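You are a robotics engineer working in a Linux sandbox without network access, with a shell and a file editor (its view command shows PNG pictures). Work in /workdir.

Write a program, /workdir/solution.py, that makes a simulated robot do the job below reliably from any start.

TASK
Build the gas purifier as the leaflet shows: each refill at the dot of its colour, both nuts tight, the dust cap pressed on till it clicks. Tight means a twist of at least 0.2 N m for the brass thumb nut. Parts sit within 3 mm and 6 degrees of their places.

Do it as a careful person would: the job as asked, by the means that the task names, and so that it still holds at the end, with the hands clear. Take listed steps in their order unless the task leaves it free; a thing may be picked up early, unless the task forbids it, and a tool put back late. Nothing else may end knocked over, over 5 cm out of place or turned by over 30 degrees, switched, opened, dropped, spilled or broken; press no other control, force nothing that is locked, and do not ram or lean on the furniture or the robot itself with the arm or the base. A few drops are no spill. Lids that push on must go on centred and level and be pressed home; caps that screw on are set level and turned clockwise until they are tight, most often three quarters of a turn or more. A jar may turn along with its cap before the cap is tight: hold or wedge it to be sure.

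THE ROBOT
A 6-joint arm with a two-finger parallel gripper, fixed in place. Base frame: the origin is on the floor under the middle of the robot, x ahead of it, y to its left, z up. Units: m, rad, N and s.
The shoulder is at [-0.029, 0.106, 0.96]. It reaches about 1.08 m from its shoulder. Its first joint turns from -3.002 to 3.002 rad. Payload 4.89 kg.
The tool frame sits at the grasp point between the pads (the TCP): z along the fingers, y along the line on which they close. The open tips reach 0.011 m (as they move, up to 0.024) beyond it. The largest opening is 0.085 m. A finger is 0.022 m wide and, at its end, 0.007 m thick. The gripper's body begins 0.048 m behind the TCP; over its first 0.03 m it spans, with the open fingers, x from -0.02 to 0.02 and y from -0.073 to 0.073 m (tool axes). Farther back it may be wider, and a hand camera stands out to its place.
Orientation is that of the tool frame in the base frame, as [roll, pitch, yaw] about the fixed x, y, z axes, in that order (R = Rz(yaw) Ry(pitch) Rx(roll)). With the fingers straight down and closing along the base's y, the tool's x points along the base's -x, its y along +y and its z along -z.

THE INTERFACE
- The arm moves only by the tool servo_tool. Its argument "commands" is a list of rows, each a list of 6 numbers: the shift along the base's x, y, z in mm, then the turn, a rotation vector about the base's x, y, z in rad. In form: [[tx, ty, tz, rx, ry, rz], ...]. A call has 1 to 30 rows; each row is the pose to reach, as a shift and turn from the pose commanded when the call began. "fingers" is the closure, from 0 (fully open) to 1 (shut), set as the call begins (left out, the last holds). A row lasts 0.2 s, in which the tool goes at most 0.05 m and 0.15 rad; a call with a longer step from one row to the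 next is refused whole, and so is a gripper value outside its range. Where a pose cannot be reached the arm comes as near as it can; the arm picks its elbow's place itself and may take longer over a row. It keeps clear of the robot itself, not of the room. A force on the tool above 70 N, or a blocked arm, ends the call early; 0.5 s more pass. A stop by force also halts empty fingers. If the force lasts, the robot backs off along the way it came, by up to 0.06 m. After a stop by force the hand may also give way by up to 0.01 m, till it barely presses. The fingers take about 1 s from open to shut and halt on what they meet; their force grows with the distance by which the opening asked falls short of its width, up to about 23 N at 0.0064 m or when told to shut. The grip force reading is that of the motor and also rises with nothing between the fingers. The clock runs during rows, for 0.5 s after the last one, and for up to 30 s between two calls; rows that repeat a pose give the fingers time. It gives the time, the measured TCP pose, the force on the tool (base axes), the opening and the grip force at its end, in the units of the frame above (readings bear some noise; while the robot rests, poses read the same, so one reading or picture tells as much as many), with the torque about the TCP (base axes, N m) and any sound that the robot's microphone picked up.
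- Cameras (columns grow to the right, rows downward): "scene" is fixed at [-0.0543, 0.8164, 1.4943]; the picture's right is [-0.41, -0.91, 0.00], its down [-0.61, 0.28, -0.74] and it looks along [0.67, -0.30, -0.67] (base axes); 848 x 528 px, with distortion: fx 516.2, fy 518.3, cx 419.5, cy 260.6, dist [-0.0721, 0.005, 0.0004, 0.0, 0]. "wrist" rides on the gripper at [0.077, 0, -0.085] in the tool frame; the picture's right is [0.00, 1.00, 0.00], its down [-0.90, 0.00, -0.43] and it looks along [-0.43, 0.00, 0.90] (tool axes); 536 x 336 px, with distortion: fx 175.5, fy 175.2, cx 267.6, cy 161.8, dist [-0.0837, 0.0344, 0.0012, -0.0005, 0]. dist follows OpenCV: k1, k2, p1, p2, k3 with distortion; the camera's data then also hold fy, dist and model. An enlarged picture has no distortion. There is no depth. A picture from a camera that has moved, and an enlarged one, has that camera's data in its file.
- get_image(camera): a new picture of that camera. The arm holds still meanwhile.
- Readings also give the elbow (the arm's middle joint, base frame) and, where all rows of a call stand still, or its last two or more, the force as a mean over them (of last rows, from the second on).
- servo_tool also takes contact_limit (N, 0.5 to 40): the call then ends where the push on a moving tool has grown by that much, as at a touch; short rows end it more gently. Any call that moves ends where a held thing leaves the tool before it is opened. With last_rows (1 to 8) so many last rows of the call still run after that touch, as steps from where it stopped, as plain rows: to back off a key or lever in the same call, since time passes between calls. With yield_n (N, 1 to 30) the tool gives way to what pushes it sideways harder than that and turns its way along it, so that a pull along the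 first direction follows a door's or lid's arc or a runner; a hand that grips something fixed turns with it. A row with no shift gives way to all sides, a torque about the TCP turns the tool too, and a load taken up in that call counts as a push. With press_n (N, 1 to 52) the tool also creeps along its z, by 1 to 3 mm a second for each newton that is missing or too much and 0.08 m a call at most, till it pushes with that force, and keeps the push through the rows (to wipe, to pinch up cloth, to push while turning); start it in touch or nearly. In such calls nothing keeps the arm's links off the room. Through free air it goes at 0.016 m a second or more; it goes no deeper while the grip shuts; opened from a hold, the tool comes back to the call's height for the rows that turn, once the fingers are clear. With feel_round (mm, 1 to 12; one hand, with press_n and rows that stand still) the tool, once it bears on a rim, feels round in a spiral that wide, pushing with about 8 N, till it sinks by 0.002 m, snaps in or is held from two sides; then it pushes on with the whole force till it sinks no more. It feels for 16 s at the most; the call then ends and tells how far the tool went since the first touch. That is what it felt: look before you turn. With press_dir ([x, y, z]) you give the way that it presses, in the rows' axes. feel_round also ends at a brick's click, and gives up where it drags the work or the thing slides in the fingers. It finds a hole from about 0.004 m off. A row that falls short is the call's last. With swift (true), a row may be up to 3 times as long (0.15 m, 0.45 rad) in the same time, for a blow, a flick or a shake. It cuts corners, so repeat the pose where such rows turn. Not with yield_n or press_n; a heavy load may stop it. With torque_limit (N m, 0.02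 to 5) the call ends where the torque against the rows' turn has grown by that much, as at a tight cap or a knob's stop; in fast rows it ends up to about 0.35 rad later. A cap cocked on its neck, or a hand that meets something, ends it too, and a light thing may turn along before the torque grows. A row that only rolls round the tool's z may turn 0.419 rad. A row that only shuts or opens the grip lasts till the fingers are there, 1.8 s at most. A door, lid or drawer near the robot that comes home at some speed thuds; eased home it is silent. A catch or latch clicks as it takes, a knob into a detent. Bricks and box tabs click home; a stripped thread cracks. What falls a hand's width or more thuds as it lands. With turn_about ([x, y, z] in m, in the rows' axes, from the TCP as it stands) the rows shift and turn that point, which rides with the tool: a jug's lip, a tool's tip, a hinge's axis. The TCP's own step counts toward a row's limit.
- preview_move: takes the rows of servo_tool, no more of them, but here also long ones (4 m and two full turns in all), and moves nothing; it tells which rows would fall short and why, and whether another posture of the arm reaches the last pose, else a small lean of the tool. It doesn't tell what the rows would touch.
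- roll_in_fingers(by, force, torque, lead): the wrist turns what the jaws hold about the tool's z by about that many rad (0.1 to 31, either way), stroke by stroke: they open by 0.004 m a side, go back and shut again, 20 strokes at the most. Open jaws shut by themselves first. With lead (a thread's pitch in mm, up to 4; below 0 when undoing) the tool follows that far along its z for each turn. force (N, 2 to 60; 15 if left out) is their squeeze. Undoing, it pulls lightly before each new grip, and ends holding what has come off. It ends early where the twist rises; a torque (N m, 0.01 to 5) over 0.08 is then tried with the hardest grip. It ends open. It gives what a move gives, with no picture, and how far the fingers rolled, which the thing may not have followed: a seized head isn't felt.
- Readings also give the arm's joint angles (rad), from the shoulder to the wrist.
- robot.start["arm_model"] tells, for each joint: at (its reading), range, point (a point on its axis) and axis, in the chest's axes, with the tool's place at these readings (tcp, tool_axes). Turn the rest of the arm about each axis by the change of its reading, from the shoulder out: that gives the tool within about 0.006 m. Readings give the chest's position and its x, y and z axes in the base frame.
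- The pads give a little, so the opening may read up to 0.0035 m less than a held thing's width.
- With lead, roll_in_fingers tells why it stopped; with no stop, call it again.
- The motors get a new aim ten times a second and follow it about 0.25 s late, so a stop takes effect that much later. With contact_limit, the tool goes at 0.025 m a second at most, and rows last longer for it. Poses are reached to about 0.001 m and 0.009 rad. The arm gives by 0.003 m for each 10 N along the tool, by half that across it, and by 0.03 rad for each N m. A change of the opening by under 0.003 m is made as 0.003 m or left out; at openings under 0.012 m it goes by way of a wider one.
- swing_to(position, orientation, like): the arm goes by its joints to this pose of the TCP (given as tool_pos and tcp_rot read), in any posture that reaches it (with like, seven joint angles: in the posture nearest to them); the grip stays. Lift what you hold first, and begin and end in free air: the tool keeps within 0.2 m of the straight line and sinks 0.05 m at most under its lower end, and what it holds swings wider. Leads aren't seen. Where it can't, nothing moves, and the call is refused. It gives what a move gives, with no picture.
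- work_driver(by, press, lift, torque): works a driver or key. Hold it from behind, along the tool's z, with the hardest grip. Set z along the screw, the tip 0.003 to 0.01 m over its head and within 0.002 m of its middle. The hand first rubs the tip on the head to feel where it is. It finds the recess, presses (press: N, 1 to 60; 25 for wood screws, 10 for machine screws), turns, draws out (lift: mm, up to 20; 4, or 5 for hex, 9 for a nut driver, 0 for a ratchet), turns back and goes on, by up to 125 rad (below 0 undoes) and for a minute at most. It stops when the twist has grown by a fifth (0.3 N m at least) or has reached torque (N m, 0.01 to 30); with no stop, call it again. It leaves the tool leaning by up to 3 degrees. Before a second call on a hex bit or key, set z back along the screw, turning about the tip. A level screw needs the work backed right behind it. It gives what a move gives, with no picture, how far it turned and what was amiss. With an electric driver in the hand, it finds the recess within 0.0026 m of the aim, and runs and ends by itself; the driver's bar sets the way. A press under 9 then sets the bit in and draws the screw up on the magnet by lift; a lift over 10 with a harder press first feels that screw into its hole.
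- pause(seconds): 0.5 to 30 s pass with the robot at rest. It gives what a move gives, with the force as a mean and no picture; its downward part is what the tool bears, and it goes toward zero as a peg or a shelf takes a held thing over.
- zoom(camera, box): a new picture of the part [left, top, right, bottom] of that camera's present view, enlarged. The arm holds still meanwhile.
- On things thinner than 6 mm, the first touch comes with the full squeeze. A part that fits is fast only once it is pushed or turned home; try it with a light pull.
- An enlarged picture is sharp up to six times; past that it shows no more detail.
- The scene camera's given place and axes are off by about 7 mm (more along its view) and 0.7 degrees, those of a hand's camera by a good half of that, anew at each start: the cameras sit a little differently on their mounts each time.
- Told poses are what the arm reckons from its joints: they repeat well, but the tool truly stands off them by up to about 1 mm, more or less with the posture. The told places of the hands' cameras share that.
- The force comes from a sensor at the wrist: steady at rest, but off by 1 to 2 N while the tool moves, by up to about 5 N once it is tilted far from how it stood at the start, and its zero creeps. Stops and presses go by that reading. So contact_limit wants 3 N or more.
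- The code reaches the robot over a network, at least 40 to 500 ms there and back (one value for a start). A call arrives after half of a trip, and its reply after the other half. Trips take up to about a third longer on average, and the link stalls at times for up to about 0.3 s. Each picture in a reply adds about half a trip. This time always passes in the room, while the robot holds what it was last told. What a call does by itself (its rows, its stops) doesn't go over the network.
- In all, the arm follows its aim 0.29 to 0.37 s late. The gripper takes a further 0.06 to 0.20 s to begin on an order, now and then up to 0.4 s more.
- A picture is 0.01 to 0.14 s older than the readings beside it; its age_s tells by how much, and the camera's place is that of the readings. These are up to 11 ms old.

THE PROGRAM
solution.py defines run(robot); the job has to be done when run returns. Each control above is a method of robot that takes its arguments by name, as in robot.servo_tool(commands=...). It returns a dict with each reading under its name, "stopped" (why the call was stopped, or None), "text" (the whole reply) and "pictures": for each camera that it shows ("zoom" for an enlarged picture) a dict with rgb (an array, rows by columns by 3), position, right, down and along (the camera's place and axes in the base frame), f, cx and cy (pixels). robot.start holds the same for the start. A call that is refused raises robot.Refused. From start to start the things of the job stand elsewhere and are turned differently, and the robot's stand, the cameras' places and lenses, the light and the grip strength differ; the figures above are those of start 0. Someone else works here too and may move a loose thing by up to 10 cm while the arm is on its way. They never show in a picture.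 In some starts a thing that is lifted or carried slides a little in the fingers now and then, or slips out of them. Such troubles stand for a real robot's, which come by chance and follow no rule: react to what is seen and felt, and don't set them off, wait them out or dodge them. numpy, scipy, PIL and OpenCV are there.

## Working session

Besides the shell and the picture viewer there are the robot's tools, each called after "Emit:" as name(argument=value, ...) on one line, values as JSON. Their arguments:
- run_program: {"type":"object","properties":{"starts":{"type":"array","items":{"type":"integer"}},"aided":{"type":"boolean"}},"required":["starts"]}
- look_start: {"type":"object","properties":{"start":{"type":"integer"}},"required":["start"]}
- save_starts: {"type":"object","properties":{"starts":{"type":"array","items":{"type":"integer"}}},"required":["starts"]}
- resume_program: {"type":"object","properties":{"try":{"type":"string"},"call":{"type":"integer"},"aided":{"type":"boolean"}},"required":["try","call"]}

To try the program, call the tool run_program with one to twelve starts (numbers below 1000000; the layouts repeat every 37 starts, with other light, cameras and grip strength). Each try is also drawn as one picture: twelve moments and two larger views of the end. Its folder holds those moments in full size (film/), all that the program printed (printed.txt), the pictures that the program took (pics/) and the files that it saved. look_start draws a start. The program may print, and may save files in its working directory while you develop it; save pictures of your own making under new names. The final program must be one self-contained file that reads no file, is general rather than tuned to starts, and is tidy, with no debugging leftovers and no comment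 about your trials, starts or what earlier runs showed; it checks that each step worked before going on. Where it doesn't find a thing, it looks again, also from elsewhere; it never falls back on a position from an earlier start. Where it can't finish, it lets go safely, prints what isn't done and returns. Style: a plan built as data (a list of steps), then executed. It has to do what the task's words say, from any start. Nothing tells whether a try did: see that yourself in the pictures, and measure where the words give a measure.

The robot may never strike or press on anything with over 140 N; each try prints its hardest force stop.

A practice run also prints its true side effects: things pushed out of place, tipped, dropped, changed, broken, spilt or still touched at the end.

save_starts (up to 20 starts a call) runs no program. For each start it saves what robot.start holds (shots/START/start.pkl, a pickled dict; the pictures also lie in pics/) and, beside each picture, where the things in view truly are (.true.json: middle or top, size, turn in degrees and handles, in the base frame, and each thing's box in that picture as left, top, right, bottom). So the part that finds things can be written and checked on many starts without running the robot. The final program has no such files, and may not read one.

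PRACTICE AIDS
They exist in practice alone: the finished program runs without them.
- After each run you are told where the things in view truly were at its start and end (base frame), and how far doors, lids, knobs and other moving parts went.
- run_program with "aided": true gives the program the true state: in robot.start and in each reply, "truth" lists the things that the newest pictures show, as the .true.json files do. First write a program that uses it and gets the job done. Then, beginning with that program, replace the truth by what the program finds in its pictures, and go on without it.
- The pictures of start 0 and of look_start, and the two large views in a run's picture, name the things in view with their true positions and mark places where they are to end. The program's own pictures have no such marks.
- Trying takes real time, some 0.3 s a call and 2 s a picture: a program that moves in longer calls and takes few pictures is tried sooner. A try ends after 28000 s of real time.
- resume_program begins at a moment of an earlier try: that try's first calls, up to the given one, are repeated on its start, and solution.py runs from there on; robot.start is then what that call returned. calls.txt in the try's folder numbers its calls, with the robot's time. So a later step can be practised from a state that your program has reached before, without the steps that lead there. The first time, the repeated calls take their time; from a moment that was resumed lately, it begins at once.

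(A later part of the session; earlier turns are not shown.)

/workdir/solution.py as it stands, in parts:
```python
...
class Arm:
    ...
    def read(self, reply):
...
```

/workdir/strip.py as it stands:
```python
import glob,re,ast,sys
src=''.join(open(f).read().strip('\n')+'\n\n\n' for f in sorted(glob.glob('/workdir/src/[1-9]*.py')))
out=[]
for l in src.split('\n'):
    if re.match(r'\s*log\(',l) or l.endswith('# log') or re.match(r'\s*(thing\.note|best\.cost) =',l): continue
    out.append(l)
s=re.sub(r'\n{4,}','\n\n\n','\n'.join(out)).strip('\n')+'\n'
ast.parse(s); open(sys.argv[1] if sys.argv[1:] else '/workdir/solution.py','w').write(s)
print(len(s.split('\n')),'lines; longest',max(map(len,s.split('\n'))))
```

```bash
cd /workdir && python3 strip.py && cp solution.py final_v2.py && python3 v/unused.py solution.py; awk 'length>120 {print FILENAME": "FNR": "length}' solution.py; wc -l solution.py; grep -n "log(\|print(\|open(\|truth" solution.py; python3 -c "import ast;ast.parse(open('solution.py').read())"; diff final_v1.py final_v2.py
```

```text
2308 lines; longest 120
unused def run
unused const _
unused const _
unused const _
unused const _
unused const _
unused local glass_tint light
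unused local edges eye
unused local rule light
undefined rest 519
2307 solution.py
584:        return np.log(cv2.GaussianBlur(self.rgb.astype(np.float32), (0, 0), 0.8) + 12)
631:        self.white = np.log(np.median(pixels[pixels[:, 1] >= np.percentile(pixels[:, 1], 70)], 0) + 12.0)
2009:                print(f"{step.title}: {trouble}")
2302:            print(f"Done: {left[0].title}")
2305:        print(f"Giving up: {trouble}")
2306:        print("Not done:", "; ".join(step.title for step in left))
12a13
> from numpy.lib.stride_tricks import sliding_window_view
293a295,299
>     @cached_property
>     def marked(self):
>         """The same, with the telltales among its edges."""
>         return replace(self, marks=[*self.marks, *self.telltales])
> 
591,593c597,598
<     @cached_property
<     def clear(self):
<         """1 where the fingers do not hide the bench."""
---
>     def past(self, solids):
>         """1 on the pixels that look past these solids, each of which is given by its corners."""
595,596c600
<         for solid in self.hand[:FINGERS_AND_PALM]:
<             corners = apply(self.tool, solid.corners)
---
>         for corners in solids:
602a607,611
>     @cached_property
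>     def clear(self):
>         """1 where the fingers do not hide the bench."""
>         return self.past(apply(self.tool, solid.corners) for solid in self.hand[:FINGERS_AND_PALM])
> 
1202a1212,1214
> GRAIN, WAYS = 0.8 * MM, 12      # maps of edges: the size of a cell, and how many directions they tell apart
> 
> 
1290,1291c1302,1306
< def seeds(kind, views, chart, known, highest):
<     """Points apart from the known things where the views agree on a patch of the kind's tint, the plainest first."""
---
> def seeds(kind, views, chart, known, highest, image_of=None, least=0.03):
>     """Points apart from the known things where the views agree on a patch of the kind's size, the plainest first.
> 
>     It is a patch of the kind's tint, unless another image of each view is given.
>     """
1296c1311
<         agreed = chart.agreed(views, lambda view: view.tint(kind.tint), height)
---
>         agreed = chart.agreed(views, image_of or (lambda view: view.tint(kind.tint)), height)
1300c1315
<     rows, columns = np.nonzero((best == ndimage.maximum_filter(best, int(2 * width) + 1)) & (best > 0.03))
---
>     rows, columns = np.nonzero((best == ndimage.maximum_filter(best, int(2 * width) + 1)) & (best > least))
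1306,1307c1321,1332
< def hunches(kind, views, chart, known, highest=18 * MM):
<     return [Thing(kind, frame(seed - kind.centre)) for seed in seeds(kind, views, chart, known, highest)]
---
> def hunches(kind, views, chart, known, highest=18 * MM, **patch):
>     return [Thing(kind, frame(seed - kind.centre)) for seed in seeds(kind, views, chart, known, highest, **patch)]
> 
> 
> def novelty(view, former, parts):
>     """How much each pixel has changed since a former view from the same place, but for these parts' corners."""
>     pixels = np.indices(view.size).T
>     there = former.project(view.eye + SWEEP_HEIGHT * view.rays(pixels))
>     step = cv2.GaussianBlur(view.logs - pick_pixels(former.logs, there), (0, 0), 1.5)
>     red, green, blue = cv2.split(step - np.median(step, (0, 1)).astype(np.float32))
>     change = np.sqrt(green ** 2 + 16 * ((red - green) ** 2 + (blue - green) ** 2))
>     return (ramp(change, 0.1, 0.3) * former.shows(there) * view.past(parts)).astype(np.float32)
1348a1374,1412
> def edge_maps(view, centre, half):
>     """How plain the edges are that run each way, on a square of cells about the centre."""
>     cell, slopes = GRAIN * view.scale(centre), []
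>     pixels = view.project(centre) + cell * (np.indices((2 * half + 1,) * 2).T - half)
>     for way in range(WAYS):
>         along, across = cell * turn(way * np.pi / WAYS * Z).T[:2, :2]
>         left, right = (np.mean([pick_pixels(view.logs, pixels + side * across + step * along)
>                                 for step in np.linspace(-2, 2, 9)], 0) for side in (-0.5, 0.5))
>         slopes.append(norm(left - right) / np.sqrt(3))
>     plain = ramp(np.array(slopes), 0.02, 0.12) * ramp(slopes / (np.max(slopes, 0) + 1e-6), 0.8, 0.97)
>     return ndimage.gaussian_filter(ndimage.maximum_filter(plain * view.shows(pixels), (1, 2, 2)), (0, 0.7, 0.7))
> 
> 
> def outlined(kind, views, centre, known, reach=20 * MM):
>     """For a short thing's axis in each of many directions, where near the centre its edges are plainest; best first."""
>     span, size = int(1.3 * reach / GRAIN), int(1.3 * kind.extent / GRAIN)
>     places = centre + reach * (np.indices((31,) * 3).reshape(3, -1).T / 15 - 1)
>     free = [other.kind.distance(apply(inverse(other.pose), places)) > 3 * MM for other in known]
>     places = np.r_[[centre], places[np.all([norm(places - centre) < 1.2 * reach, *free], 0)]]
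> 
>     def cells(view, points, half):
>         steps = (view.project(points) - view.project(centre)) / (GRAIN * view.scale(centre))
>         return tuple(np.clip(np.rint(steps).astype(int) + half, 0, 2 * half).T[::-1])
> 
>     maps = [edge_maps(view, centre, span + size).astype(np.float32) for view in views]
>     spots, found = [cells(view, places, span) for view in views], []
>     for k, upward in enumerate(np.arange(1, 0 if kind.either_end else -1, -0.005)):
>         axes = turn(137.5 * k * DEG * Z) @ turn(np.arccos(upward) * Y)
>         thing, total, count = Thing(kind.marked, frame(centre - axes @ kind.centre, axes)), 0, 1
>         for view, plain, spot in zip(views, maps, spots):
>             points, tangents = open_edges(view, thing, ())
>             points, ahead = apply(thing.pose, points), apply(thing.pose, points + 0.1 * MM * tangents)
>             ways = np.rint(bearing((view.project(ahead) - view.project(points)).T) / np.pi * WAYS).astype(int) % WAYS
>             windows = sliding_window_view(plain, (2 * span + 1,) * 2, (1, 2))[(ways, *cells(view, points, size))]
>             total, count = total + windows.sum(0)[spot], count + len(points)
>         found.append((total.max() / count, shifted(thing.pose, places[np.argmax(total)] - centre)))
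>     return [pose for _, pose in sorted(found, key=lambda pair: -pair[0])]
> 
> 
1350,1351c1414,1415
<     """How sure a short thing is, and the thing in that of its resting poses which its edges fit best."""
<     kind, centre = thing.kind, apply(thing.pose, thing.kind.centre)
---
>     """How sure a short thing is, and the thing in that pose near this one which its edges fit best."""
>     kind = thing.kind
1353,1364c1417,1426
<     def refined(pose, turns):
<         trial = Thing(kind, pose)
<         freedom = Freedom(trial, (3 * MM,) * 3 + (turns, turns, 0), centre, turn_axes=pose[:3, :3])
<         return fit(views, [trial], [freedom], 3.5 * MM, known) + rate(trial, views) / 2 + 0.05 * (not turns), trial.pose
< 
<     slants = [turn(yaw * DEG * Z) @ turn(tilt * DEG * Y)
<               for tilt, step in ((0, 360), (20, 60), (42, 36), (65, 30), (90, 24))
<               for yaw in range(0, 180 if tilt == 90 else 360, step)]
<     poses = [frame(centre - axes @ kind.centre, axes) for axes in slants]
<     level, tries = refined(poses[0], 0), [refined(thing.pose, 0.1)]
<     if level[0] < max(tries[0][0], 1.15):
<         tries += [refined(pose, 0.2) for pose in poses]
---
>     def refined(pose, level=False):
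>         centre, turns = apply(pose, kind.centre), 0 if level else 0.1
>         trial = Thing(kind, frame(centre - kind.centre)) if level else Thing(kind.marked, pose)
>         freedom = Freedom(trial, (3 * MM,) * 3 + (turns, turns, 0), centre, turn_axes=trial.pose[:3, :3])
>         share = fit(views, [trial], [freedom], 3.5 * MM, known)
>         return min(share + rate(trial, views) / 2, 2 * share) + 0.05 * level, trial.pose     # tint alone proves nothing
> 
>     flat, tries = refined(thing.pose, level=True), [refined(thing.pose)]
>     if flat[0] < max(tries[0][0], 1.15):
>         tries += map(refined, outlined(kind, views, apply(thing.pose, kind.centre), known)[:16])
1366,1369c1428,1431
<             tries = [refined(pose, 0.1) for _, pose in sorted(tries, key=lambda pair: -pair[0])[:count]]
<     sureness, pose = max(level, *tries, key=lambda pair: pair[0])
<     best = Thing(kind, right_way_up(kind, pose, views, known) if kind.telltales else pose)
<     return min(sureness, 1.5 * (sureness - rate(best, views) / 2)), best        # tint alone proves nothing
---
>             tries = [refined(pose) for _, pose in sorted(tries, key=lambda pair: -pair[0])[:count]]
>         tries.append(refined(tries[0][1], level=True))
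>     sureness, pose = max(flat, *tries, key=lambda pair: pair[0])
>     return sureness, Thing(kind, right_way_up(kind, pose, views, known) if kind.telltales else pose)
1425c1487
<                     for aside, back, slant in ((0, 0, 0), (-30, 30, 5), (30, 30, -5))]
---
>                     for aside, back, slant in ((0, 0, 0), (0, 0, 0), (-30, 30, 5), (0, 0, 0), (30, 30, -5))]
1440c1502,1503
<         self.variations = cycle(SWEEP_VARIATIONS)
---
>         self.tracks = None                  # of the sweeps: the first one's shows what has changed, the others more
>         self.first_sweep = None             # its views, and the corners of the parts as they stood
1520c1583
<     def sweep(self, highest=18 * MM):
---
>     def sweep(self, wanted=None, highest=18 * MM):
1523,1524c1586
<         zone = self.zone(np.r_[self.base.middle[:2], bench.top])
<         track = zone @ next(self.variations)        # so that no sweep repeats the errors of the one before
---
>         zone, track = self.zone(np.r_[self.base.middle[:2], bench.top]), next(self.tracks)
1543,1544c1605
<         self.hunches = [hunch for kind, count in STOCK if sum(thing.kind is kind for thing in bench.things) < count
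<                         for hunch in hunches(kind, views, chart, bench.things, highest)[:3]]
---
>         self.hunches = list(self.suspect(wanted, views, chart, highest))
1546a1608,1620
>     def suspect(self, wanted, views, chart, highest):
>         """Where the wanted kind and any missing one may lie: first where the bench has changed, then by their tint."""
>         things, changes = self.bench.things, {}
>         parts = [thing.corners for thing in things if thing is not self.base]
>         formers, earlier = self.first_sweep = self.first_sweep or (views, parts)
>         if formers is not views and norm(formers[0].eye - views[0].eye) < 8 * MM:
>             changes = {view: novelty(view, former, earlier + parts) for view, former in zip(views, formers)}
>         for kind, count in STOCK:
>             if kind is wanted or sum(thing.kind is kind for thing in things) < count:
>                 if changes:
>                     yield from hunches(kind, views, chart, things, highest, image_of=changes.get, least=0.15)[:2]
>                 yield from hunches(kind, views, chart, things, highest)[:3]
> 
1552a1627,1628
>                 zone = self.zone(np.r_[self.base.middle[:2], self.bench.top])
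>                 self.tracks = cycle([zone @ variation for variation in SWEEP_VARIATIONS])
1627c1703
<         best, least = None, 0.7 if part.kind.short else 0.5
---
>         best, least = None, 0.61 if part.kind is HEAD else 0.7 if part.kind.short else 0.5      # steel is hard to see
1649c1725
<                 self.sweep(36 * MM if doubts > 2 else highest)
---
>                 self.sweep(kind, 36 * MM if doubts > 2 else highest)
1687c1763,1764
<         if share < 0.3 or rate(seen, [view]) < 0.2:
---
>         tint = max(rate(seen, [view]), 0)       # an empty holder has none, but no more may steel that lies on its side
>         if share < 0.25 or share + tint < 0.45 or part.upright and tint < 0.1:
```

```bash
cd /workdir && sed -n 512,524p solution.py; cp -r src src_v2
```

```text
            if stopped:
                return stopped
            origin = batch[-1]
        return None

    def move(self, *way, shift=ROW_SHIFT, rest=1, **options):
        poses = self.linkage.rows([self.tool, *way], shift)
        return self.run_rows(poses + poses[-1:] * rest, **options)

    def press(self, force, rows=6, circling=0.0, **options):
        """Pushes straight down with that force, on the spot or going round in a circle of that radius."""
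        poses = [shifted(self.tool, circling * heading(k * np.pi / 4)) for k in range(rows)] + [self.tool] * 2
        return self.run_rows(poses, press_n=force, press_dir=[0, 0, -1], **options)
```

Emit:
run_program(starts=[106,107,108,109])

```text
start 106: the program ran to its end; ended at 1757 s after 764 calls; force stops 0; side effects: none; picture: runs/059_start106/film.png
truly, at the start (base frame, m): purifier base middle [0.544, 0.518, 0.838], turned -111.0 degrees; red seal ring middle [0.223, 0.743, 0.768], turned -43.0 degrees; bronze frit middle [0.271, 0.794, 0.768], turned -43.0 degrees; blue moisture refill middle [0.524, 0.696, 0.786], turned -60.0 degrees; clear sleeve middle [0.926, 0.242, 0.801], turned 64.0 degrees; sleeve head middle [0.7, 0.396, 0.772], turned -45.0 degrees; red seal ring middle [0.278, 0.692, 0.768], turned -43.0 degrees; bronze frit middle [0.326, 0.743, 0.768], turned -43.0 degrees; green oxygen refill middle [0.432, 0.839, 0.794], turned 138.0 degrees; clear sleeve middle [0.742, 0.599, 0.801], turned -65.0 degrees; sleeve head middle [0.773, 0.367, 0.772], turned 70.0 degrees; red seal ring middle [0.333, 0.641, 0.768], turned -43.0 degrees; bronze frit middle [0.381, 0.692, 0.768], turned -43.0 degrees; black hydrocarbon refill middle [0.409, 0.79, 0.794], turned 129.0 degrees; clear sleeve middle [0.669, 0.535, 0.767], turned 50.0 degrees; sleeve head middle [0.832, 0.31, 0.772], turned 130.0 degrees
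truly, at the end (base frame, m): purifier base middle [0.544, 0.518, 0.838], turned -111.0 degrees; red seal ring middle [0.523, 0.454, 0.779], turned -143.0 degrees; bronze frit middle [0.523, 0.453, 0.795], turned -82.0 degrees; blue moisture refill middle [0.565, 0.565, 0.836], turned -1.0 degrees; clear sleeve middle [0.566, 0.566, 0.833], turned 73.0 degrees; sleeve head middle [0.566, 0.566, 0.889], turned 4.0 degrees; red seal ring middle [0.544, 0.51, 0.779], turned -175.0 degrees; bronze frit middle [0.544, 0.51, 0.795], turned -127.0 degrees; green oxygen refill middle [0.544, 0.51, 0.836], turned 87.0 degrees; clear sleeve middle [0.544, 0.51, 0.833], turned -77.0 degrees; sleeve head middle [0.544, 0.51, 0.889], turned 12.0 degrees; red seal ring middle [0.565, 0.566, 0.779], turned -99.0 degrees; black hydrocarbon refill middle [0.522, 0.453, 0.836], turned -163.0 degrees; clear sleeve middle [0.523, 0.454, 0.833], turned 37.0 degrees; sleeve head middle [0.522, 0.454, 0.889], turned -111.0 degrees; teal clamp bar middle [0.545, 0.51, 0.903], turned 69.0 degrees
Done: dust cap on the port
Done: seal ring at the blue dot
Done: seal ring at the green dot
seal ring at the black dot: there is no room to grip the seal ring
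seal ring at the black dot: there is no room to grip the seal ring
Done: seal ring at the black dot
Done: frit at the blue dot
Done: frit at the green dot
Done: frit at the black dot
Done: blue refill at its dot
Done: green refill at its dot
Done: black refill at its dot
Done: sleeve at the blue dot
Done: sleeve at the green dot
Done: sleeve at the black dot
Done: sleeve head at the blue dot
sleeve head at the green dot: the sleeve head is not where it was seen
Done: sleeve head at the green dot
Done: sleeve head at the black dot
Done: clamp bar over the studs
Done: thumb nut at the blue end
Done: thumb nut at the black end
Done: first thumb nut still tight

start 107: the program ran to its end; ended at 1578 s after 750 calls; force stops 0; side effects: none; picture: runs/059_start107/film.png
truly, at the start (base frame, m): purifier base middle [0.504, 0.561, 0.838], turned 39.0 degrees; red seal ring middle [0.205, 0.735, 0.768], turned -49.0 degrees; bronze frit middle [0.258, 0.781, 0.768], turned -49.0 degrees; blue moisture refill middle [0.492, 0.787, 0.769], turned 129.0 degrees; clear sleeve middle [0.879, 0.44, 0.801], turned -15.0 degrees; sleeve head middle [0.7, 0.396, 0.772], turned -45.0 degrees; red seal ring middle [0.255, 0.679, 0.768], turned -49.0 degrees; bronze frit middle [0.307, 0.724, 0.768], turned -49.0 degrees; green oxygen refill middle [0.35, 0.877, 0.794], turned -24.0 degrees; clear sleeve middle [0.836, 0.494, 0.801], turned 81.0 degrees; sleeve head middle [0.753, 0.343, 0.772], turned -45.0 degrees; red seal ring middle [0.304, 0.622, 0.768], turned -49.0 degrees; bronze frit middle [0.357, 0.668, 0.768], turned -49.0 degrees; black hydrocarbon refill middle [0.403, 0.795, 0.794], turned 47.0 degrees; clear sleeve middle [0.669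, 0.588, 0.801], turned 48.0 degrees; sleeve head middle [0.806, 0.29, 0.772], turned -45.0 degrees
truly, at the end (base frame, m): purifier base middle [0.504, 0.56, 0.838], turned 39.0 degrees; red seal ring middle [0.554, 0.605, 0.779], turned -7.0 degrees; bronze frit middle [0.555, 0.605, 0.795], turned 60.0 degrees; blue moisture refill middle [0.461, 0.53, 0.836], turned 170.0 degrees; clear sleeve middle [0.554, 0.605, 0.833], turned 38.0 degrees; sleeve head middle [0.461, 0.53, 0.889], turned 73.0 degrees; red seal ring middle [0.508, 0.568, 0.779], turned -48.0 degrees; bronze frit middle [0.508, 0.567, 0.795], turned 11.0 degrees; green oxygen refill middle [0.508, 0.568, 0.836], turned 85.0 degrees; clear sleeve middle [0.508, 0.568, 0.833], turned 150.0 degrees; sleeve head middle [0.508, 0.567, 0.889], turned 84.0 degrees; red seal ring middle [0.461, 0.529, 0.779], turned -8.0 degrees; bronze frit middle [0.461, 0.53, 0.795], turned -30.0 degrees; black hydrocarbon refill middle [0.555, 0.605, 0.836], turned 86.0 degrees; clear sleeve middle [0.461, 0.53, 0.833], turned 97.0 degrees; sleeve head middle [0.555, 0.605, 0.889], turned 73.0 degrees
Done: dust cap on the port
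Done: seal ring at the blue dot
Done: seal ring at the green dot
Done: seal ring at the black dot
Done: frit at the blue dot
Done: frit at the green dot
Done: frit at the black dot
Done: blue refill at its dot
Done: green refill at its dot
Done: black refill at its dot
Done: sleeve at the blue dot
Done: sleeve at the green dot
Done: sleeve at the black dot
Done: sleeve head at the blue dot
Done: sleeve head at the green dot
Done: sleeve head at the black dot
Done: clamp bar over the studs
Done: thumb nut at the blue end
Done: thumb nut at the black end
Done: first thumb nut still tight

start 108: the program ran to its end; ended at 786 s after 415 calls; force stops 0; side effects: none; picture: runs/059_start108/film.png
truly, at the start (base frame, m): purifier base middle [0.539, 0.523, 0.838], turned -47.0 degrees; red seal ring middle [0.219, 0.735, 0.768], turned -45.0 degrees; bronze frit middle [0.269, 0.785, 0.768], turned -45.0 degrees; blue moisture refill middle [0.541, 0.724, 0.786], turned 78.0 degrees; clear sleeve middle [0.576, 0.68, 0.801], turned -147.0 degrees; sleeve head middle [0.725, 0.412, 0.772], turned 168.0 degrees; red seal ring middle [0.272, 0.682, 0.768], turned -45.0 degrees; bronze frit middle [0.322, 0.732, 0.768], turned -45.0 degrees; green oxygen refill middle [0.332, 0.849, 0.794], turned -45.0 degrees; clear sleeve middle [0.864, 0.479, 0.801], turned -47.0 degrees; sleeve head middle [0.753, 0.343, 0.772], turned -45.0 degrees; red seal ring middle [0.325, 0.629, 0.768], turned -45.0 degrees; bronze frit middle [0.375, 0.679, 0.768], turned -45.0 degrees; black hydrocarbon refill middle [0.4, 0.777, 0.794], turned 69.0 degrees; clear sleeve middle [0.714, 0.616, 0.801], turned 89.0 degrees; sleeve head middle [0.806, 0.29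, 0.772], turned -45.0 degrees
truly, at the end (base frame, m): purifier base middle [0.539, 0.523, 0.838], turned -47.0 degrees; red seal ring middle [0.239, 0.707, 0.765], turned -55.0 degrees; bronze frit middle [0.269, 0.785, 0.768], turned -45.0 degrees; blue moisture refill middle [0.541, 0.724, 0.786], turned 78.0 degrees; clear sleeve middle [0.576, 0.68, 0.801], turned -147.0 degrees; sleeve head middle [0.725, 0.412, 0.772], turned 168.0 degrees; red seal ring middle [0.546, 0.519, 0.779], turned -4.0 degrees; bronze frit middle [0.322, 0.732, 0.768], turned -45.0 degrees; green oxygen refill middle [0.333, 0.849, 0.794], turned -45.0 degrees; clear sleeve middle [0.864, 0.479, 0.801], turned -47.0 degrees; sleeve head middle [0.753, 0.343, 0.772], turned -45.0 degrees; red seal ring middle [0.505, 0.563, 0.779], turned -94.0 degrees; bronze frit middle [0.375, 0.679, 0.768], turned -45.0 degrees; black hydrocarbon refill middle [0.4, 0.777, 0.794], turned 69.0 degrees; clear sleeve middle [0.714, 0.616, 0.801], turned 89.0 degrees; sleeve head middle [0.806, 0.29, 0.772], turned -45.0 degrees
Done: dust cap on the port
Done: seal ring at the blue dot
Done: seal ring at the green dot
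seal ring at the black dot: there is no room to grip the seal ring
seal ring at the black dot: there is no room to grip the seal ring
seal ring at the black dot: there is no room to grip the seal ring
seal ring at the black dot: there is no room to grip the seal ring
seal ring at the black dot: there is no room to grip the seal ring
seal ring at the black dot: there is no room to grip the seal ring
seal ring at the black dot: there is no room to grip the seal ring
Giving up: 7 attempts have failed
Not done: seal ring at the black dot; frit at the blue dot; frit at the green dot; frit at the black dot; blue refill at its dot; green refill at its dot; black refill at its dot; sleeve at the blue dot; sleeve at the green dot; sleeve at the black dot; sleeve head at the blue dot; sleeve head at the green dot; sleeve head at the black dot; clamp bar over the studs; thumb nut at the blue end; thumb nut at the black end; first thumb nut still tight

start 109: the program ran to its end; ended at 1521 s after 710 calls; force stops 0; side effects: none; picture: runs/059_start109/film.png
truly, at the start (base frame, m): purifier base middle [0.591, 0.535, 0.838], turned -44.0 degrees; red seal ring middle [0.255, 0.7, 0.768], turned -45.0 degrees; bronze frit middle [0.304, 0.75, 0.768], turned -45.0 degrees; blue moisture refill middle [0.496, 0.676, 0.794], turned -129.0 degrees; clear sleeve middle [0.741, 0.433, 0.809], turned 147.0 degrees; sleeve head middle [0.735, 0.361, 0.772], turned -45.0 degrees; red seal ring middle [0.308, 0.647, 0.768], turned -45.0 degrees; bronze frit middle [0.357, 0.697, 0.768], turned -45.0 degrees; green oxygen refill middle [0.42, 0.874, 0.786], turned 61.0 degrees; clear sleeve middle [0.834, 0.469, 0.801], turned 163.0 degrees; sleeve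 head middle [0.788, 0.308, 0.772], turned -45.0 degrees; red seal ring middle [0.361, 0.594, 0.768], turned -45.0 degrees; bronze frit middle [0.41, 0.643, 0.768], turned -45.0 degrees; black hydrocarbon refill middle [0.464, 0.765, 0.794], turned 154.0 degrees; clear sleeve middle [0.746, 0.51, 0.801], turned -60.0 degrees; sleeve head middle [0.841, 0.255, 0.772], turned -45.0 degrees
truly, at the end (base frame, m): purifier base middle [0.591, 0.534, 0.838], turned -44.0 degrees; red seal ring middle [0.642, 0.489, 0.779], turned -121.0 degrees; blue moisture refill middle [0.555, 0.573, 0.836], turned 177.0 degrees; clear sleeve middle [0.555, 0.573, 0.833], turned 121.0 degrees; sleeve head middle [0.555, 0.573, 0.889], turned -9.0 degrees; red seal ring middle [0.598, 0.531, 0.779], turned -149.0 degrees; green oxygen refill middle [0.599, 0.531, 0.836], turned 46.0 degrees; clear sleeve middle [0.641, 0.489, 0.833], turned 129.0 degrees; sleeve head middle [0.598, 0.531, 0.889], turned 31.0 degrees; red seal ring middle [0.555, 0.573, 0.779], turned -57.0 degrees; bronze frit middle [0.555, 0.573, 0.795], turned -99.0 degrees; black hydrocarbon refill middle [0.641, 0.489, 0.836], turned 10.0 degrees; clear sleeve middle [0.599, 0.531, 0.833], turned -64.0 degrees; sleeve head middle [0.641, 0.489, 0.889], turned -59.0 degrees; teal clamp bar middle [0.598, 0.532, 0.903], turned 136.0 degrees; brass thumb nut middle [0.521, 0.606, 0.917], turned -46.0 degrees
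Done: dust cap on the port
Done: seal ring at the blue dot
Done: seal ring at the green dot
seal ring at the black dot: there is no room to grip the seal ring
Done: seal ring at the black dot
Done: frit at the blue dot
Done: frit at the green dot
Done: frit at the black dot
Done: blue refill at its dot
Done: green refill at its dot
Done: black refill at its dot
Done: sleeve at the blue dot
Done: sleeve at the green dot
Done: sleeve at the black dot
Done: sleeve head at the blue dot
Done: sleeve head at the green dot
Done: sleeve head at the black dot
Done: clamp bar over the studs
Done: thumb nut at the blue end
Done: thumb nut at the black end
Done: first thumb nut still tight
```

```bash
cd /workdir && cat src/70_handler.py && ls runs/059_start108 runs/059_start108/pics | head -150
```

```text
# ---------------------------------------------------------------------------------------------
# Taking parts up and setting them down
# ---------------------------------------------------------------------------------------------

PERCH = 15.5 * MM           # how high over the bench top a ring lies on its holder


class Handler(Scout):
    """Takes loose parts up, keeps track of them in the fingers, and sets them down."""

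    def __init__(self, robot):
        super().__init__(robot)
        self.first_grip = self.taken_from = None

    def touch_down(self, tool, force=4, pace=2.5 * MM):
        """Moves toward the pose till something resists; returns how far short of it the hand has stayed."""
        stopped = self.arm.move(tool, shift=pace, contact_limit=force)
        if stopped and "left the tool" in stopped:
            raise Trouble(stopped)
        return norm((tool - self.arm.tool)[:3, 3]) if stopped else 0.0

    def back_off(self, distance=45 * MM):
        self.arm.move(self.arm.tool @ frame(-distance * Z), shift=15 * MM)

    def hover(self, part, tool, opening):
        """Brings the open fingers before that pose and looks at the part; returns the change in the part's pose."""
        kind = part.kind
        depth = min(fingertip(opening) - apply(inverse(tool), part.corners)[:, 2].min(), 30 * MM)
        self.travel(tool @ frame(-(depth + 20 * MM) * Z), opening)
        view, seen = self.wrist.shoot(padded(part.corners, 10 * MM)), Thing(kind, part.pose)
        swivel = 0 if kind.round and abs(part.pose[2, 2]) > 0.99 else 0.03
        freedom = Freedom(seen, (3 * MM, 3 * MM, 0.5 * MM, 0, 0, swivel), seen.middle)
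        share = fit([view], [seen], [freedom], 3 * MM, [thing for thing in self.bench.things if thing is not part])
        log("hover", share, rate(seen, [view]), (seen.middle - part.middle) / MM, view=view, things=[seen])
        tint = max(rate(seen, [view]), 0)       # an empty holder has none, but no more may steel that lies on its side
        if share < 0.25 or share + tint < 0.45 or part.upright and tint < 0.1:
            raise Trouble(f"the {kind.name} is not where it was seen")
        change, part.pose = seen.pose @ inverse(part.pose), seen.pose
        self.go(change @ tool @ frame(-(depth + 3 * MM) * Z), rest=0)
        return change

    def reach_round(self, part, taken, grip):
        """Lowers the open fingers round the part. A ring is so thin that they feel for what it lies on."""
        kind, tool = part.kind, taken @ grip
        if kind is RING:
            short = self.touch_down(shifted(tool, -8 * MM * Z), 3)
            leeway, rise = 6.8 * MM + part.middle[2] - apply(taken, kind.middle)[2], 1.5 * MM
        else:
            short = self.touch_down(tool, 4, 4 * MM)
            leeway, rise = 4 * MM, fingertip(kind.hold.width * MM) - fingertip(open_width(kind))
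        log("down", short / MM)
        if short > leeway:
            raise Trouble(f"the fingers met something on their way to the {kind.name}")
        if short:       # the fingertips reach farther as they shut
            self.arm.move(shifted(self.arm.tool, rise * Z))

    def pick(self, part, carry):
        kind = part.kind
        taken = self.hover(part, carry.taken @ carry.grip, open_width(kind)) @ carry.taken
        self.bench.failed.append(taken @ carry.grip)
        self.reach_round(part, taken, carry.grip)
        self.arm.set_fingers(0)
        log("grip", self.arm.opening / MM, self.arm.reply["grasp_force"], self.arm.force)
        if kind is RING and 36 * MM < self.arm.opening < 42 * MM:
            self.unhook(part, taken)
        if abs(self.arm.opening / MM - kind.hold.width) > (2.2 if kind.round else 3):
            self.arm.set_fingers(open_width(kind))
            raise Trouble(f"the fingers did not close on the {kind.name}")
        self.bench.failed.pop()
        if kind is not RING:
            self.bench.add_holder(part)
        self.take_hold(part, taken)
        self.go(shifted(self.arm.tool, 20 * MM * Z), shift=8 * MM, rest=0)
        if not self.holding():
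            raise Trouble(f"the {kind.name} has not come up")

    def unhook(self, ring, pose):
        """Takes a ring by its hoop, too lightly to hold what fills its bore, so that it can be put aside."""
        width = self.arm.opening
        self.arm.set_fingers(open_width(RING))
        self.arm.set_fingers(width - 1.5 * MM)
        log("unhook", self.arm.opening / MM, self.arm.reply["grasp_force"])
        self.take_hold(ring, pose)
        raise Trouble("the seal ring is hooked on something")

    def take_hold(self, part, pose):
        """Notes the grip; the shutting pads have set the part square between them."""
        local = Thing(part.kind, inverse(self.arm.tool) @ pose)
        axis = local.pose[:3, :3] @ part.kind.axis
        local.pose = shifted(turned(local.pose, swing(axis, unit(axis * [1, 0, 1])), local.middle), -local.middle * Y)
        self.load, self.taken_from = part, pose
        self.grip = self.first_grip = inverse(local.pose)

    def on_holder(self, part):
        """Whether it is a ring that sits on its holder, whose lip fills its bore."""
        return (part.kind is RING and abs(part.pose[2, 2]) > np.cos(5 * DEG)
                and abs(part.corners[:, 2].min() - self.bench.top - PERCH) < 4 * MM)

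    def unseat(self, ring):
        """Tips a ring up on its holder's lip and pushes it off onto the board; tells whether there was room."""
        bench, opening, grip = self.bench, open_width(RING), top_grip(RING, higher=-4)
        around = bench.obstacles(ring)
        bench.add_holder(ring)
        obstacles = bench.obstacles(ring)
        standing = KDTree(obstacles.data[obstacles.data[:, 2] > bench.top + BOARD])

        def awkwardness(tool):
            """The cost of pushing the ring along the tool's -y, and of taking it up there."""
            spot = ring.middle - 40 * MM * tool[:3, 1] - 7 * MM * Z
            there = shifted(tool, spot - ring.middle + 4 * MM * Z)
            room = max(bench.room(turned(there, turn(angle * DEG * Z), spot), opening, obstacles)
                       for angle in (65, 90, 115))
            return (min(bench.strain(shifted(tool, 4 * MM * Z - 46 * MM * tool[:3, 1]), opening, around, 0.1), 40) / 3
                    + 10 * (1 - max(room, 0) / AMPLE) ** 2 + 500 * max(22 * MM - standing.query(spot)[0], 0)
                    + max(215 - np.sum(norm(bench.boards - spot) < 50 * MM), 0) / 7)

        pose, _ = bench.easiest(ring, spins(RING, ring.pose), grip, obstacles, liking=awkwardness)
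        if pose is None:
            return False
        pose = self.hover(ring, pose @ grip, opening) @ pose
        tool = pose @ grip
        high = tool[:3, 1]
        self.touch_down(tool, 5, 6 * MM)
        self.arm.set_fingers(36 * MM)
        tipped = turned(self.arm.tool, turn(10 * DEG * cross(high, Z)), ring.middle - 17 * MM * high)
        self.arm.move(shifted(tipped, -1 * MM * high), shifted(tipped, -6.5 * MM * high), shift=3 * MM)
        self.arm.set_fingers(opening)
        over = frame(ring.middle + (3.3 * MM + fingertip(opening)) * Z, tool[:3, :3])
        self.arm.move(shifted(over, -3 * MM * high))
        self.arm.move(shifted(over, -46 * MM * high), shift=22 * MM)
        self.go(shifted(self.arm.tool, 30 * MM * Z))
        ring.pose = shifted(ring.pose, -36 * MM * high - 7 * MM * Z)
        return True

    def shove(self, part):
        """Pushes a short part along or over with the shut fingers; tells whether there was a way to."""
        found = part.kind.short and self.bench.best_shove(part)
        if not found:
            return False
        tool, stroke = found
        tool = self.hover(part, tool, 0) @ tool
        short = self.touch_down(shifted(tool, -3 * MM * Z), 3)
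        log("shoving", short / MM, stroke / MM)
        if short > 7 * MM:
            raise Trouble(f"the fingers met something beside the {part.kind.name}")
        tool = shifted(tool, max(short - 1.5 * MM, 0) * Z)
        self.arm.move(tool)
        self.arm.move(shifted(tool, stroke), shift=4 * MM, contact_limit=4)
        part.pose = shifted(part.pose, (self.arm.tool - tool)[:3, 3] - 7 * MM * unit(stroke))
        self.bench.failed.clear()
        log("shoved", (self.arm.tool - tool)[:3, 3] / MM, self.arm.force)
        self.go(shifted(self.arm.tool, 40 * MM * Z - 5 * MM * unit(stroke)))
        return True

    def restage(self, part):
        """Moves a part to a bare spot, upright if it can be; tells whether there was a way to."""
        carry = self.bench.way_round(part)
        log("stage", carry and (carry.cost, round(np.arctan2(carry.grip[0, 2], -carry.grip[2, 2]) / DEG), [round(angle_between(-Z, (p @ carry.grip)[:3, 2]) / DEG) for p in (carry.taken, carry.left)], carry.left[2, 2], np.round(carry.left[:3, 3] / MM), apply(inverse(carry.grip), part.kind.centre) / MM))
        if carry:
            self.pick(part, carry)
            self.set_down(carry.left)
        return bool(carry)

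    def make_room(self, part):
        """Moves the loose part that stands most in the way of this one; tells whether there was any."""
        def gap(other):
            return other.kind.distance(apply(inverse(other.pose), part.middle + np.outer([0, 0.03, 0.06], Z))).min()

        others = [other for other in self.bench.things if other is not part and not other.built_in
                  and other.kind is not RING and gap(other) < 70 * MM]
        for other in sorted(others, key=gap)[:2]:
            other = self.seek(other)
            moved = other and self.restage(other)
            self.bench.put_first(part)
            if moved:
                return True
        return False

    def holding(self):
        return bool(self.load) and self.arm.opening > (self.load.kind.hold.width - 4) * MM

    def measure_load(self):
        """Finds how the part sits in the fingers, where it may have slid or swung; tells whether it is seen."""
        if not self.holding():
            raise Trouble(f"the {self.load.kind.name} has slipped out")
        kind, tool = self.load.kind, self.arm.tool
        if kind is RING:        # it need only drop round the spigot
            return True
        taken, axes = Thing(kind, tool @ inverse(self.first_grip)), tool[:3, :3]
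        most = kind.hold.top - kind.hold.pinch + kind.hold.bite - 1      # mm that it can slide and not fall
        view = self.wrist.shoot(padded(np.r_[taken.corners, taken.corners - most * MM * Z], 5 * MM))
        pads = apply(tool, (fingertip(self.arm.opening) - 5 * MM) * Z)

        def attempt(slide, angle):
            part = Thing(kind, shifted(turned(taken.pose, turn(angle * axes[:, 1]), pads), -slide * Z))
            shifts = (0.7 * MM, 0.7 * MM, 2 * MM) if slide else (1.5 * MM, 0.7 * MM, 0.5 * MM)
            turns = (0.005, 0.04 if angle else 0.01, 0.005)
            share = fit([view], [part], [Freedom(part, shifts + turns, pads, axes, axes)], 2 * MM)
            return share - 0.03 * bool(slide) - 3 * slide - 0.4 * abs(angle), part.pose

        tries = [attempt(slide * MM, 0) for slide in np.arange(0, most, 3)]
        if max(share for share, _ in tries) < 0.6:
            tries += [attempt(slide * MM, angle * DEG)
                      for slide in np.arange(0, most, 4) for angle in (5, -5, 10, -10, 17, -17)]
        share, pose = max(tries, key=lambda pair: pair[0])
        log("load", share, np.array([t[0] for t in tries[:9]]), (Thing(kind, pose).middle - taken.middle) @ axes / MM, turn_vector(pose[:3, :3] @ taken.pose[:3, :3].T) @ axes / DEG, self.arm.opening / MM, view=view, things=[Thing(kind, pose)])
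        if share > 0.25:
            self.grip = inverse(pose) @ tool
        return share > 0.25

    def let_go(self):
        part, self.load = self.load, None
        part.pose = self.arm.tool @ inverse(self.grip)
        self.arm.set_fingers(open_width(part.kind))
        self.back_off()
        self.bench.put_first(part)
        return part

    def set_down(self, place):
        """Leaves the held part in that pose, lowering it till it touches."""
        self.travel(shifted(place, 30 * MM * Z) @ self.grip)
        self.measure_load()
        self.go(shifted(place, 12 * MM * Z) @ self.grip, shift=10 * MM)
        self.touch_down(shifted(place, -(FALL + 20 * MM) * Z) @ self.grip, 3)
        log("set", (self.arm.tool - place @ self.grip)[2, 3] / MM)
        self.let_go()

    def put_aside(self):
        """Sets the held part down on a bare spot, or where it was taken from, or else right below."""
        part, bench = self.load, self.bench
        self.go(shifted(self.arm.tool, 40 * MM * Z), shift=10 * MM)
        obstacles = bench.obstacles(part)
        for places in bench.free_places(part), [self.taken_from], bench.free_places(part, 90):
            place, _ = bench.easiest(part, places, self.grip, obstacles)
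            if place is not None:
                return self.set_down(place)
        self.touch_down(shifted(self.arm.tool, (bench.top - self.arm.tool[2, 3]) * Z), 3, 5 * MM)
        self.let_go()

    def empty_hand(self):
        """Leaves the hand empty, open and drawn back; tells whether a part has fallen from it."""
        for _ in range(3):
            if self.holding():
                with suppress(Trouble, self.robot.Refused):
                    self.put_aside()
        fallen, self.load = self.load is not None, None
        with suppress(self.robot.Refused):
            self.arm.set_fingers(min(self.arm.opening + 2 * PLAY, FULL_OPENING))
            self.back_off()
        return fallen
runs/059_start108:
calls.txt
film
film.png
pics
printed.txt
solution.py

runs/059_start108/pics:
000_scene.json
000_scene.png
000_wrist.json
000_wrist.png
001_zoom.json
001_zoom.png
004_zoom.json
004_zoom.png
006_zoom.json
006_zoom.png
009_zoom.json
009_zoom.png
011_zoom.json
011_zoom.png
014_zoom.json
014_zoom.png
016_zoom.json
016_zoom.png
020_zoom.json
020_zoom.png
022_zoom.json
022_zoom.png
025_zoom.json
025_zoom.png
027_zoom.json
027_zoom.png
029_zoom.json
029_zoom.png
032_zoom.json
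032_zoom.png
034_zoom.json
034_zoom.png
036_zoom.json
036_zoom.png
039_zoom.json
039_zoom.png
041_zoom.json
041_zoom.png
043_zoom.json
043_zoom.png
045_zoom.json
045_zoom.png
048_zoom.json
048_zoom.png
050_zoom.json
050_zoom.png
053_zoom.json
053_zoom.png
055_zoom.json
055_zoom.png
057_zoom.json
057_zoom.png
060_zoom.json
060_zoom.png
067_zoom.json
067_zoom.png
068_zoom.json
068_zoom.png
073_zoom.json
073_zoom.png
074_zoom.json
074_zoom.png
082_zoom.json
082_zoom.png
085_zoom.json
085_zoom.png
087_zoom.json
087_zoom.png
090_zoom.json
090_zoom.png
101_zoom.json
101_zoom.png
103_zoom.json
103_zoom.png
106_zoom.json
106_zoom.png
108_zoom.json
108_zoom.png
117_zoom.json
117_zoom.png
120_zoom.json
120_zoom.png
125_zoom.json
125_zoom.png
126_zoom.json
126_zoom.png
128_zoom.json
128_zoom.png
131_zoom.json
131_zoom.png
133_zoom.json
133_zoom.png
135_zoom.json
135_zoom.png
146_zoom.json
146_zoom.png
149_zoom.json
149_zoom.png
151_zoom.json
151_zoom.png
154_zoom.json
154_zoom.png
165_zoom.json
165_zoom.png
167_zoom.json
167_zoom.png
169_zoom.json
169_zoom.png
171_zoom.json
171_zoom.png
179_zoom.json
179_zoom.png
183_zoom.json
183_zoom.png
187_zoom.json
187_zoom.png
188_zoom.json
188_zoom.png
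203_zoom.json
203_zoom.png
204_zoom.json
204_zoom.png
207_zoom.json
207_zoom.png
209_zoom.json
209_zoom.png
211_zoom.json
211_zoom.png
213_zoom.json
213_zoom.png
224_zoom.json
224_zoom.png
226_zoom.json
226_zoom.png
228_zoom.json
228_zoom.png
231_zoom.json
231_zoom.png
241_zoom.json
241_zoom.png
243_zoom.json
```

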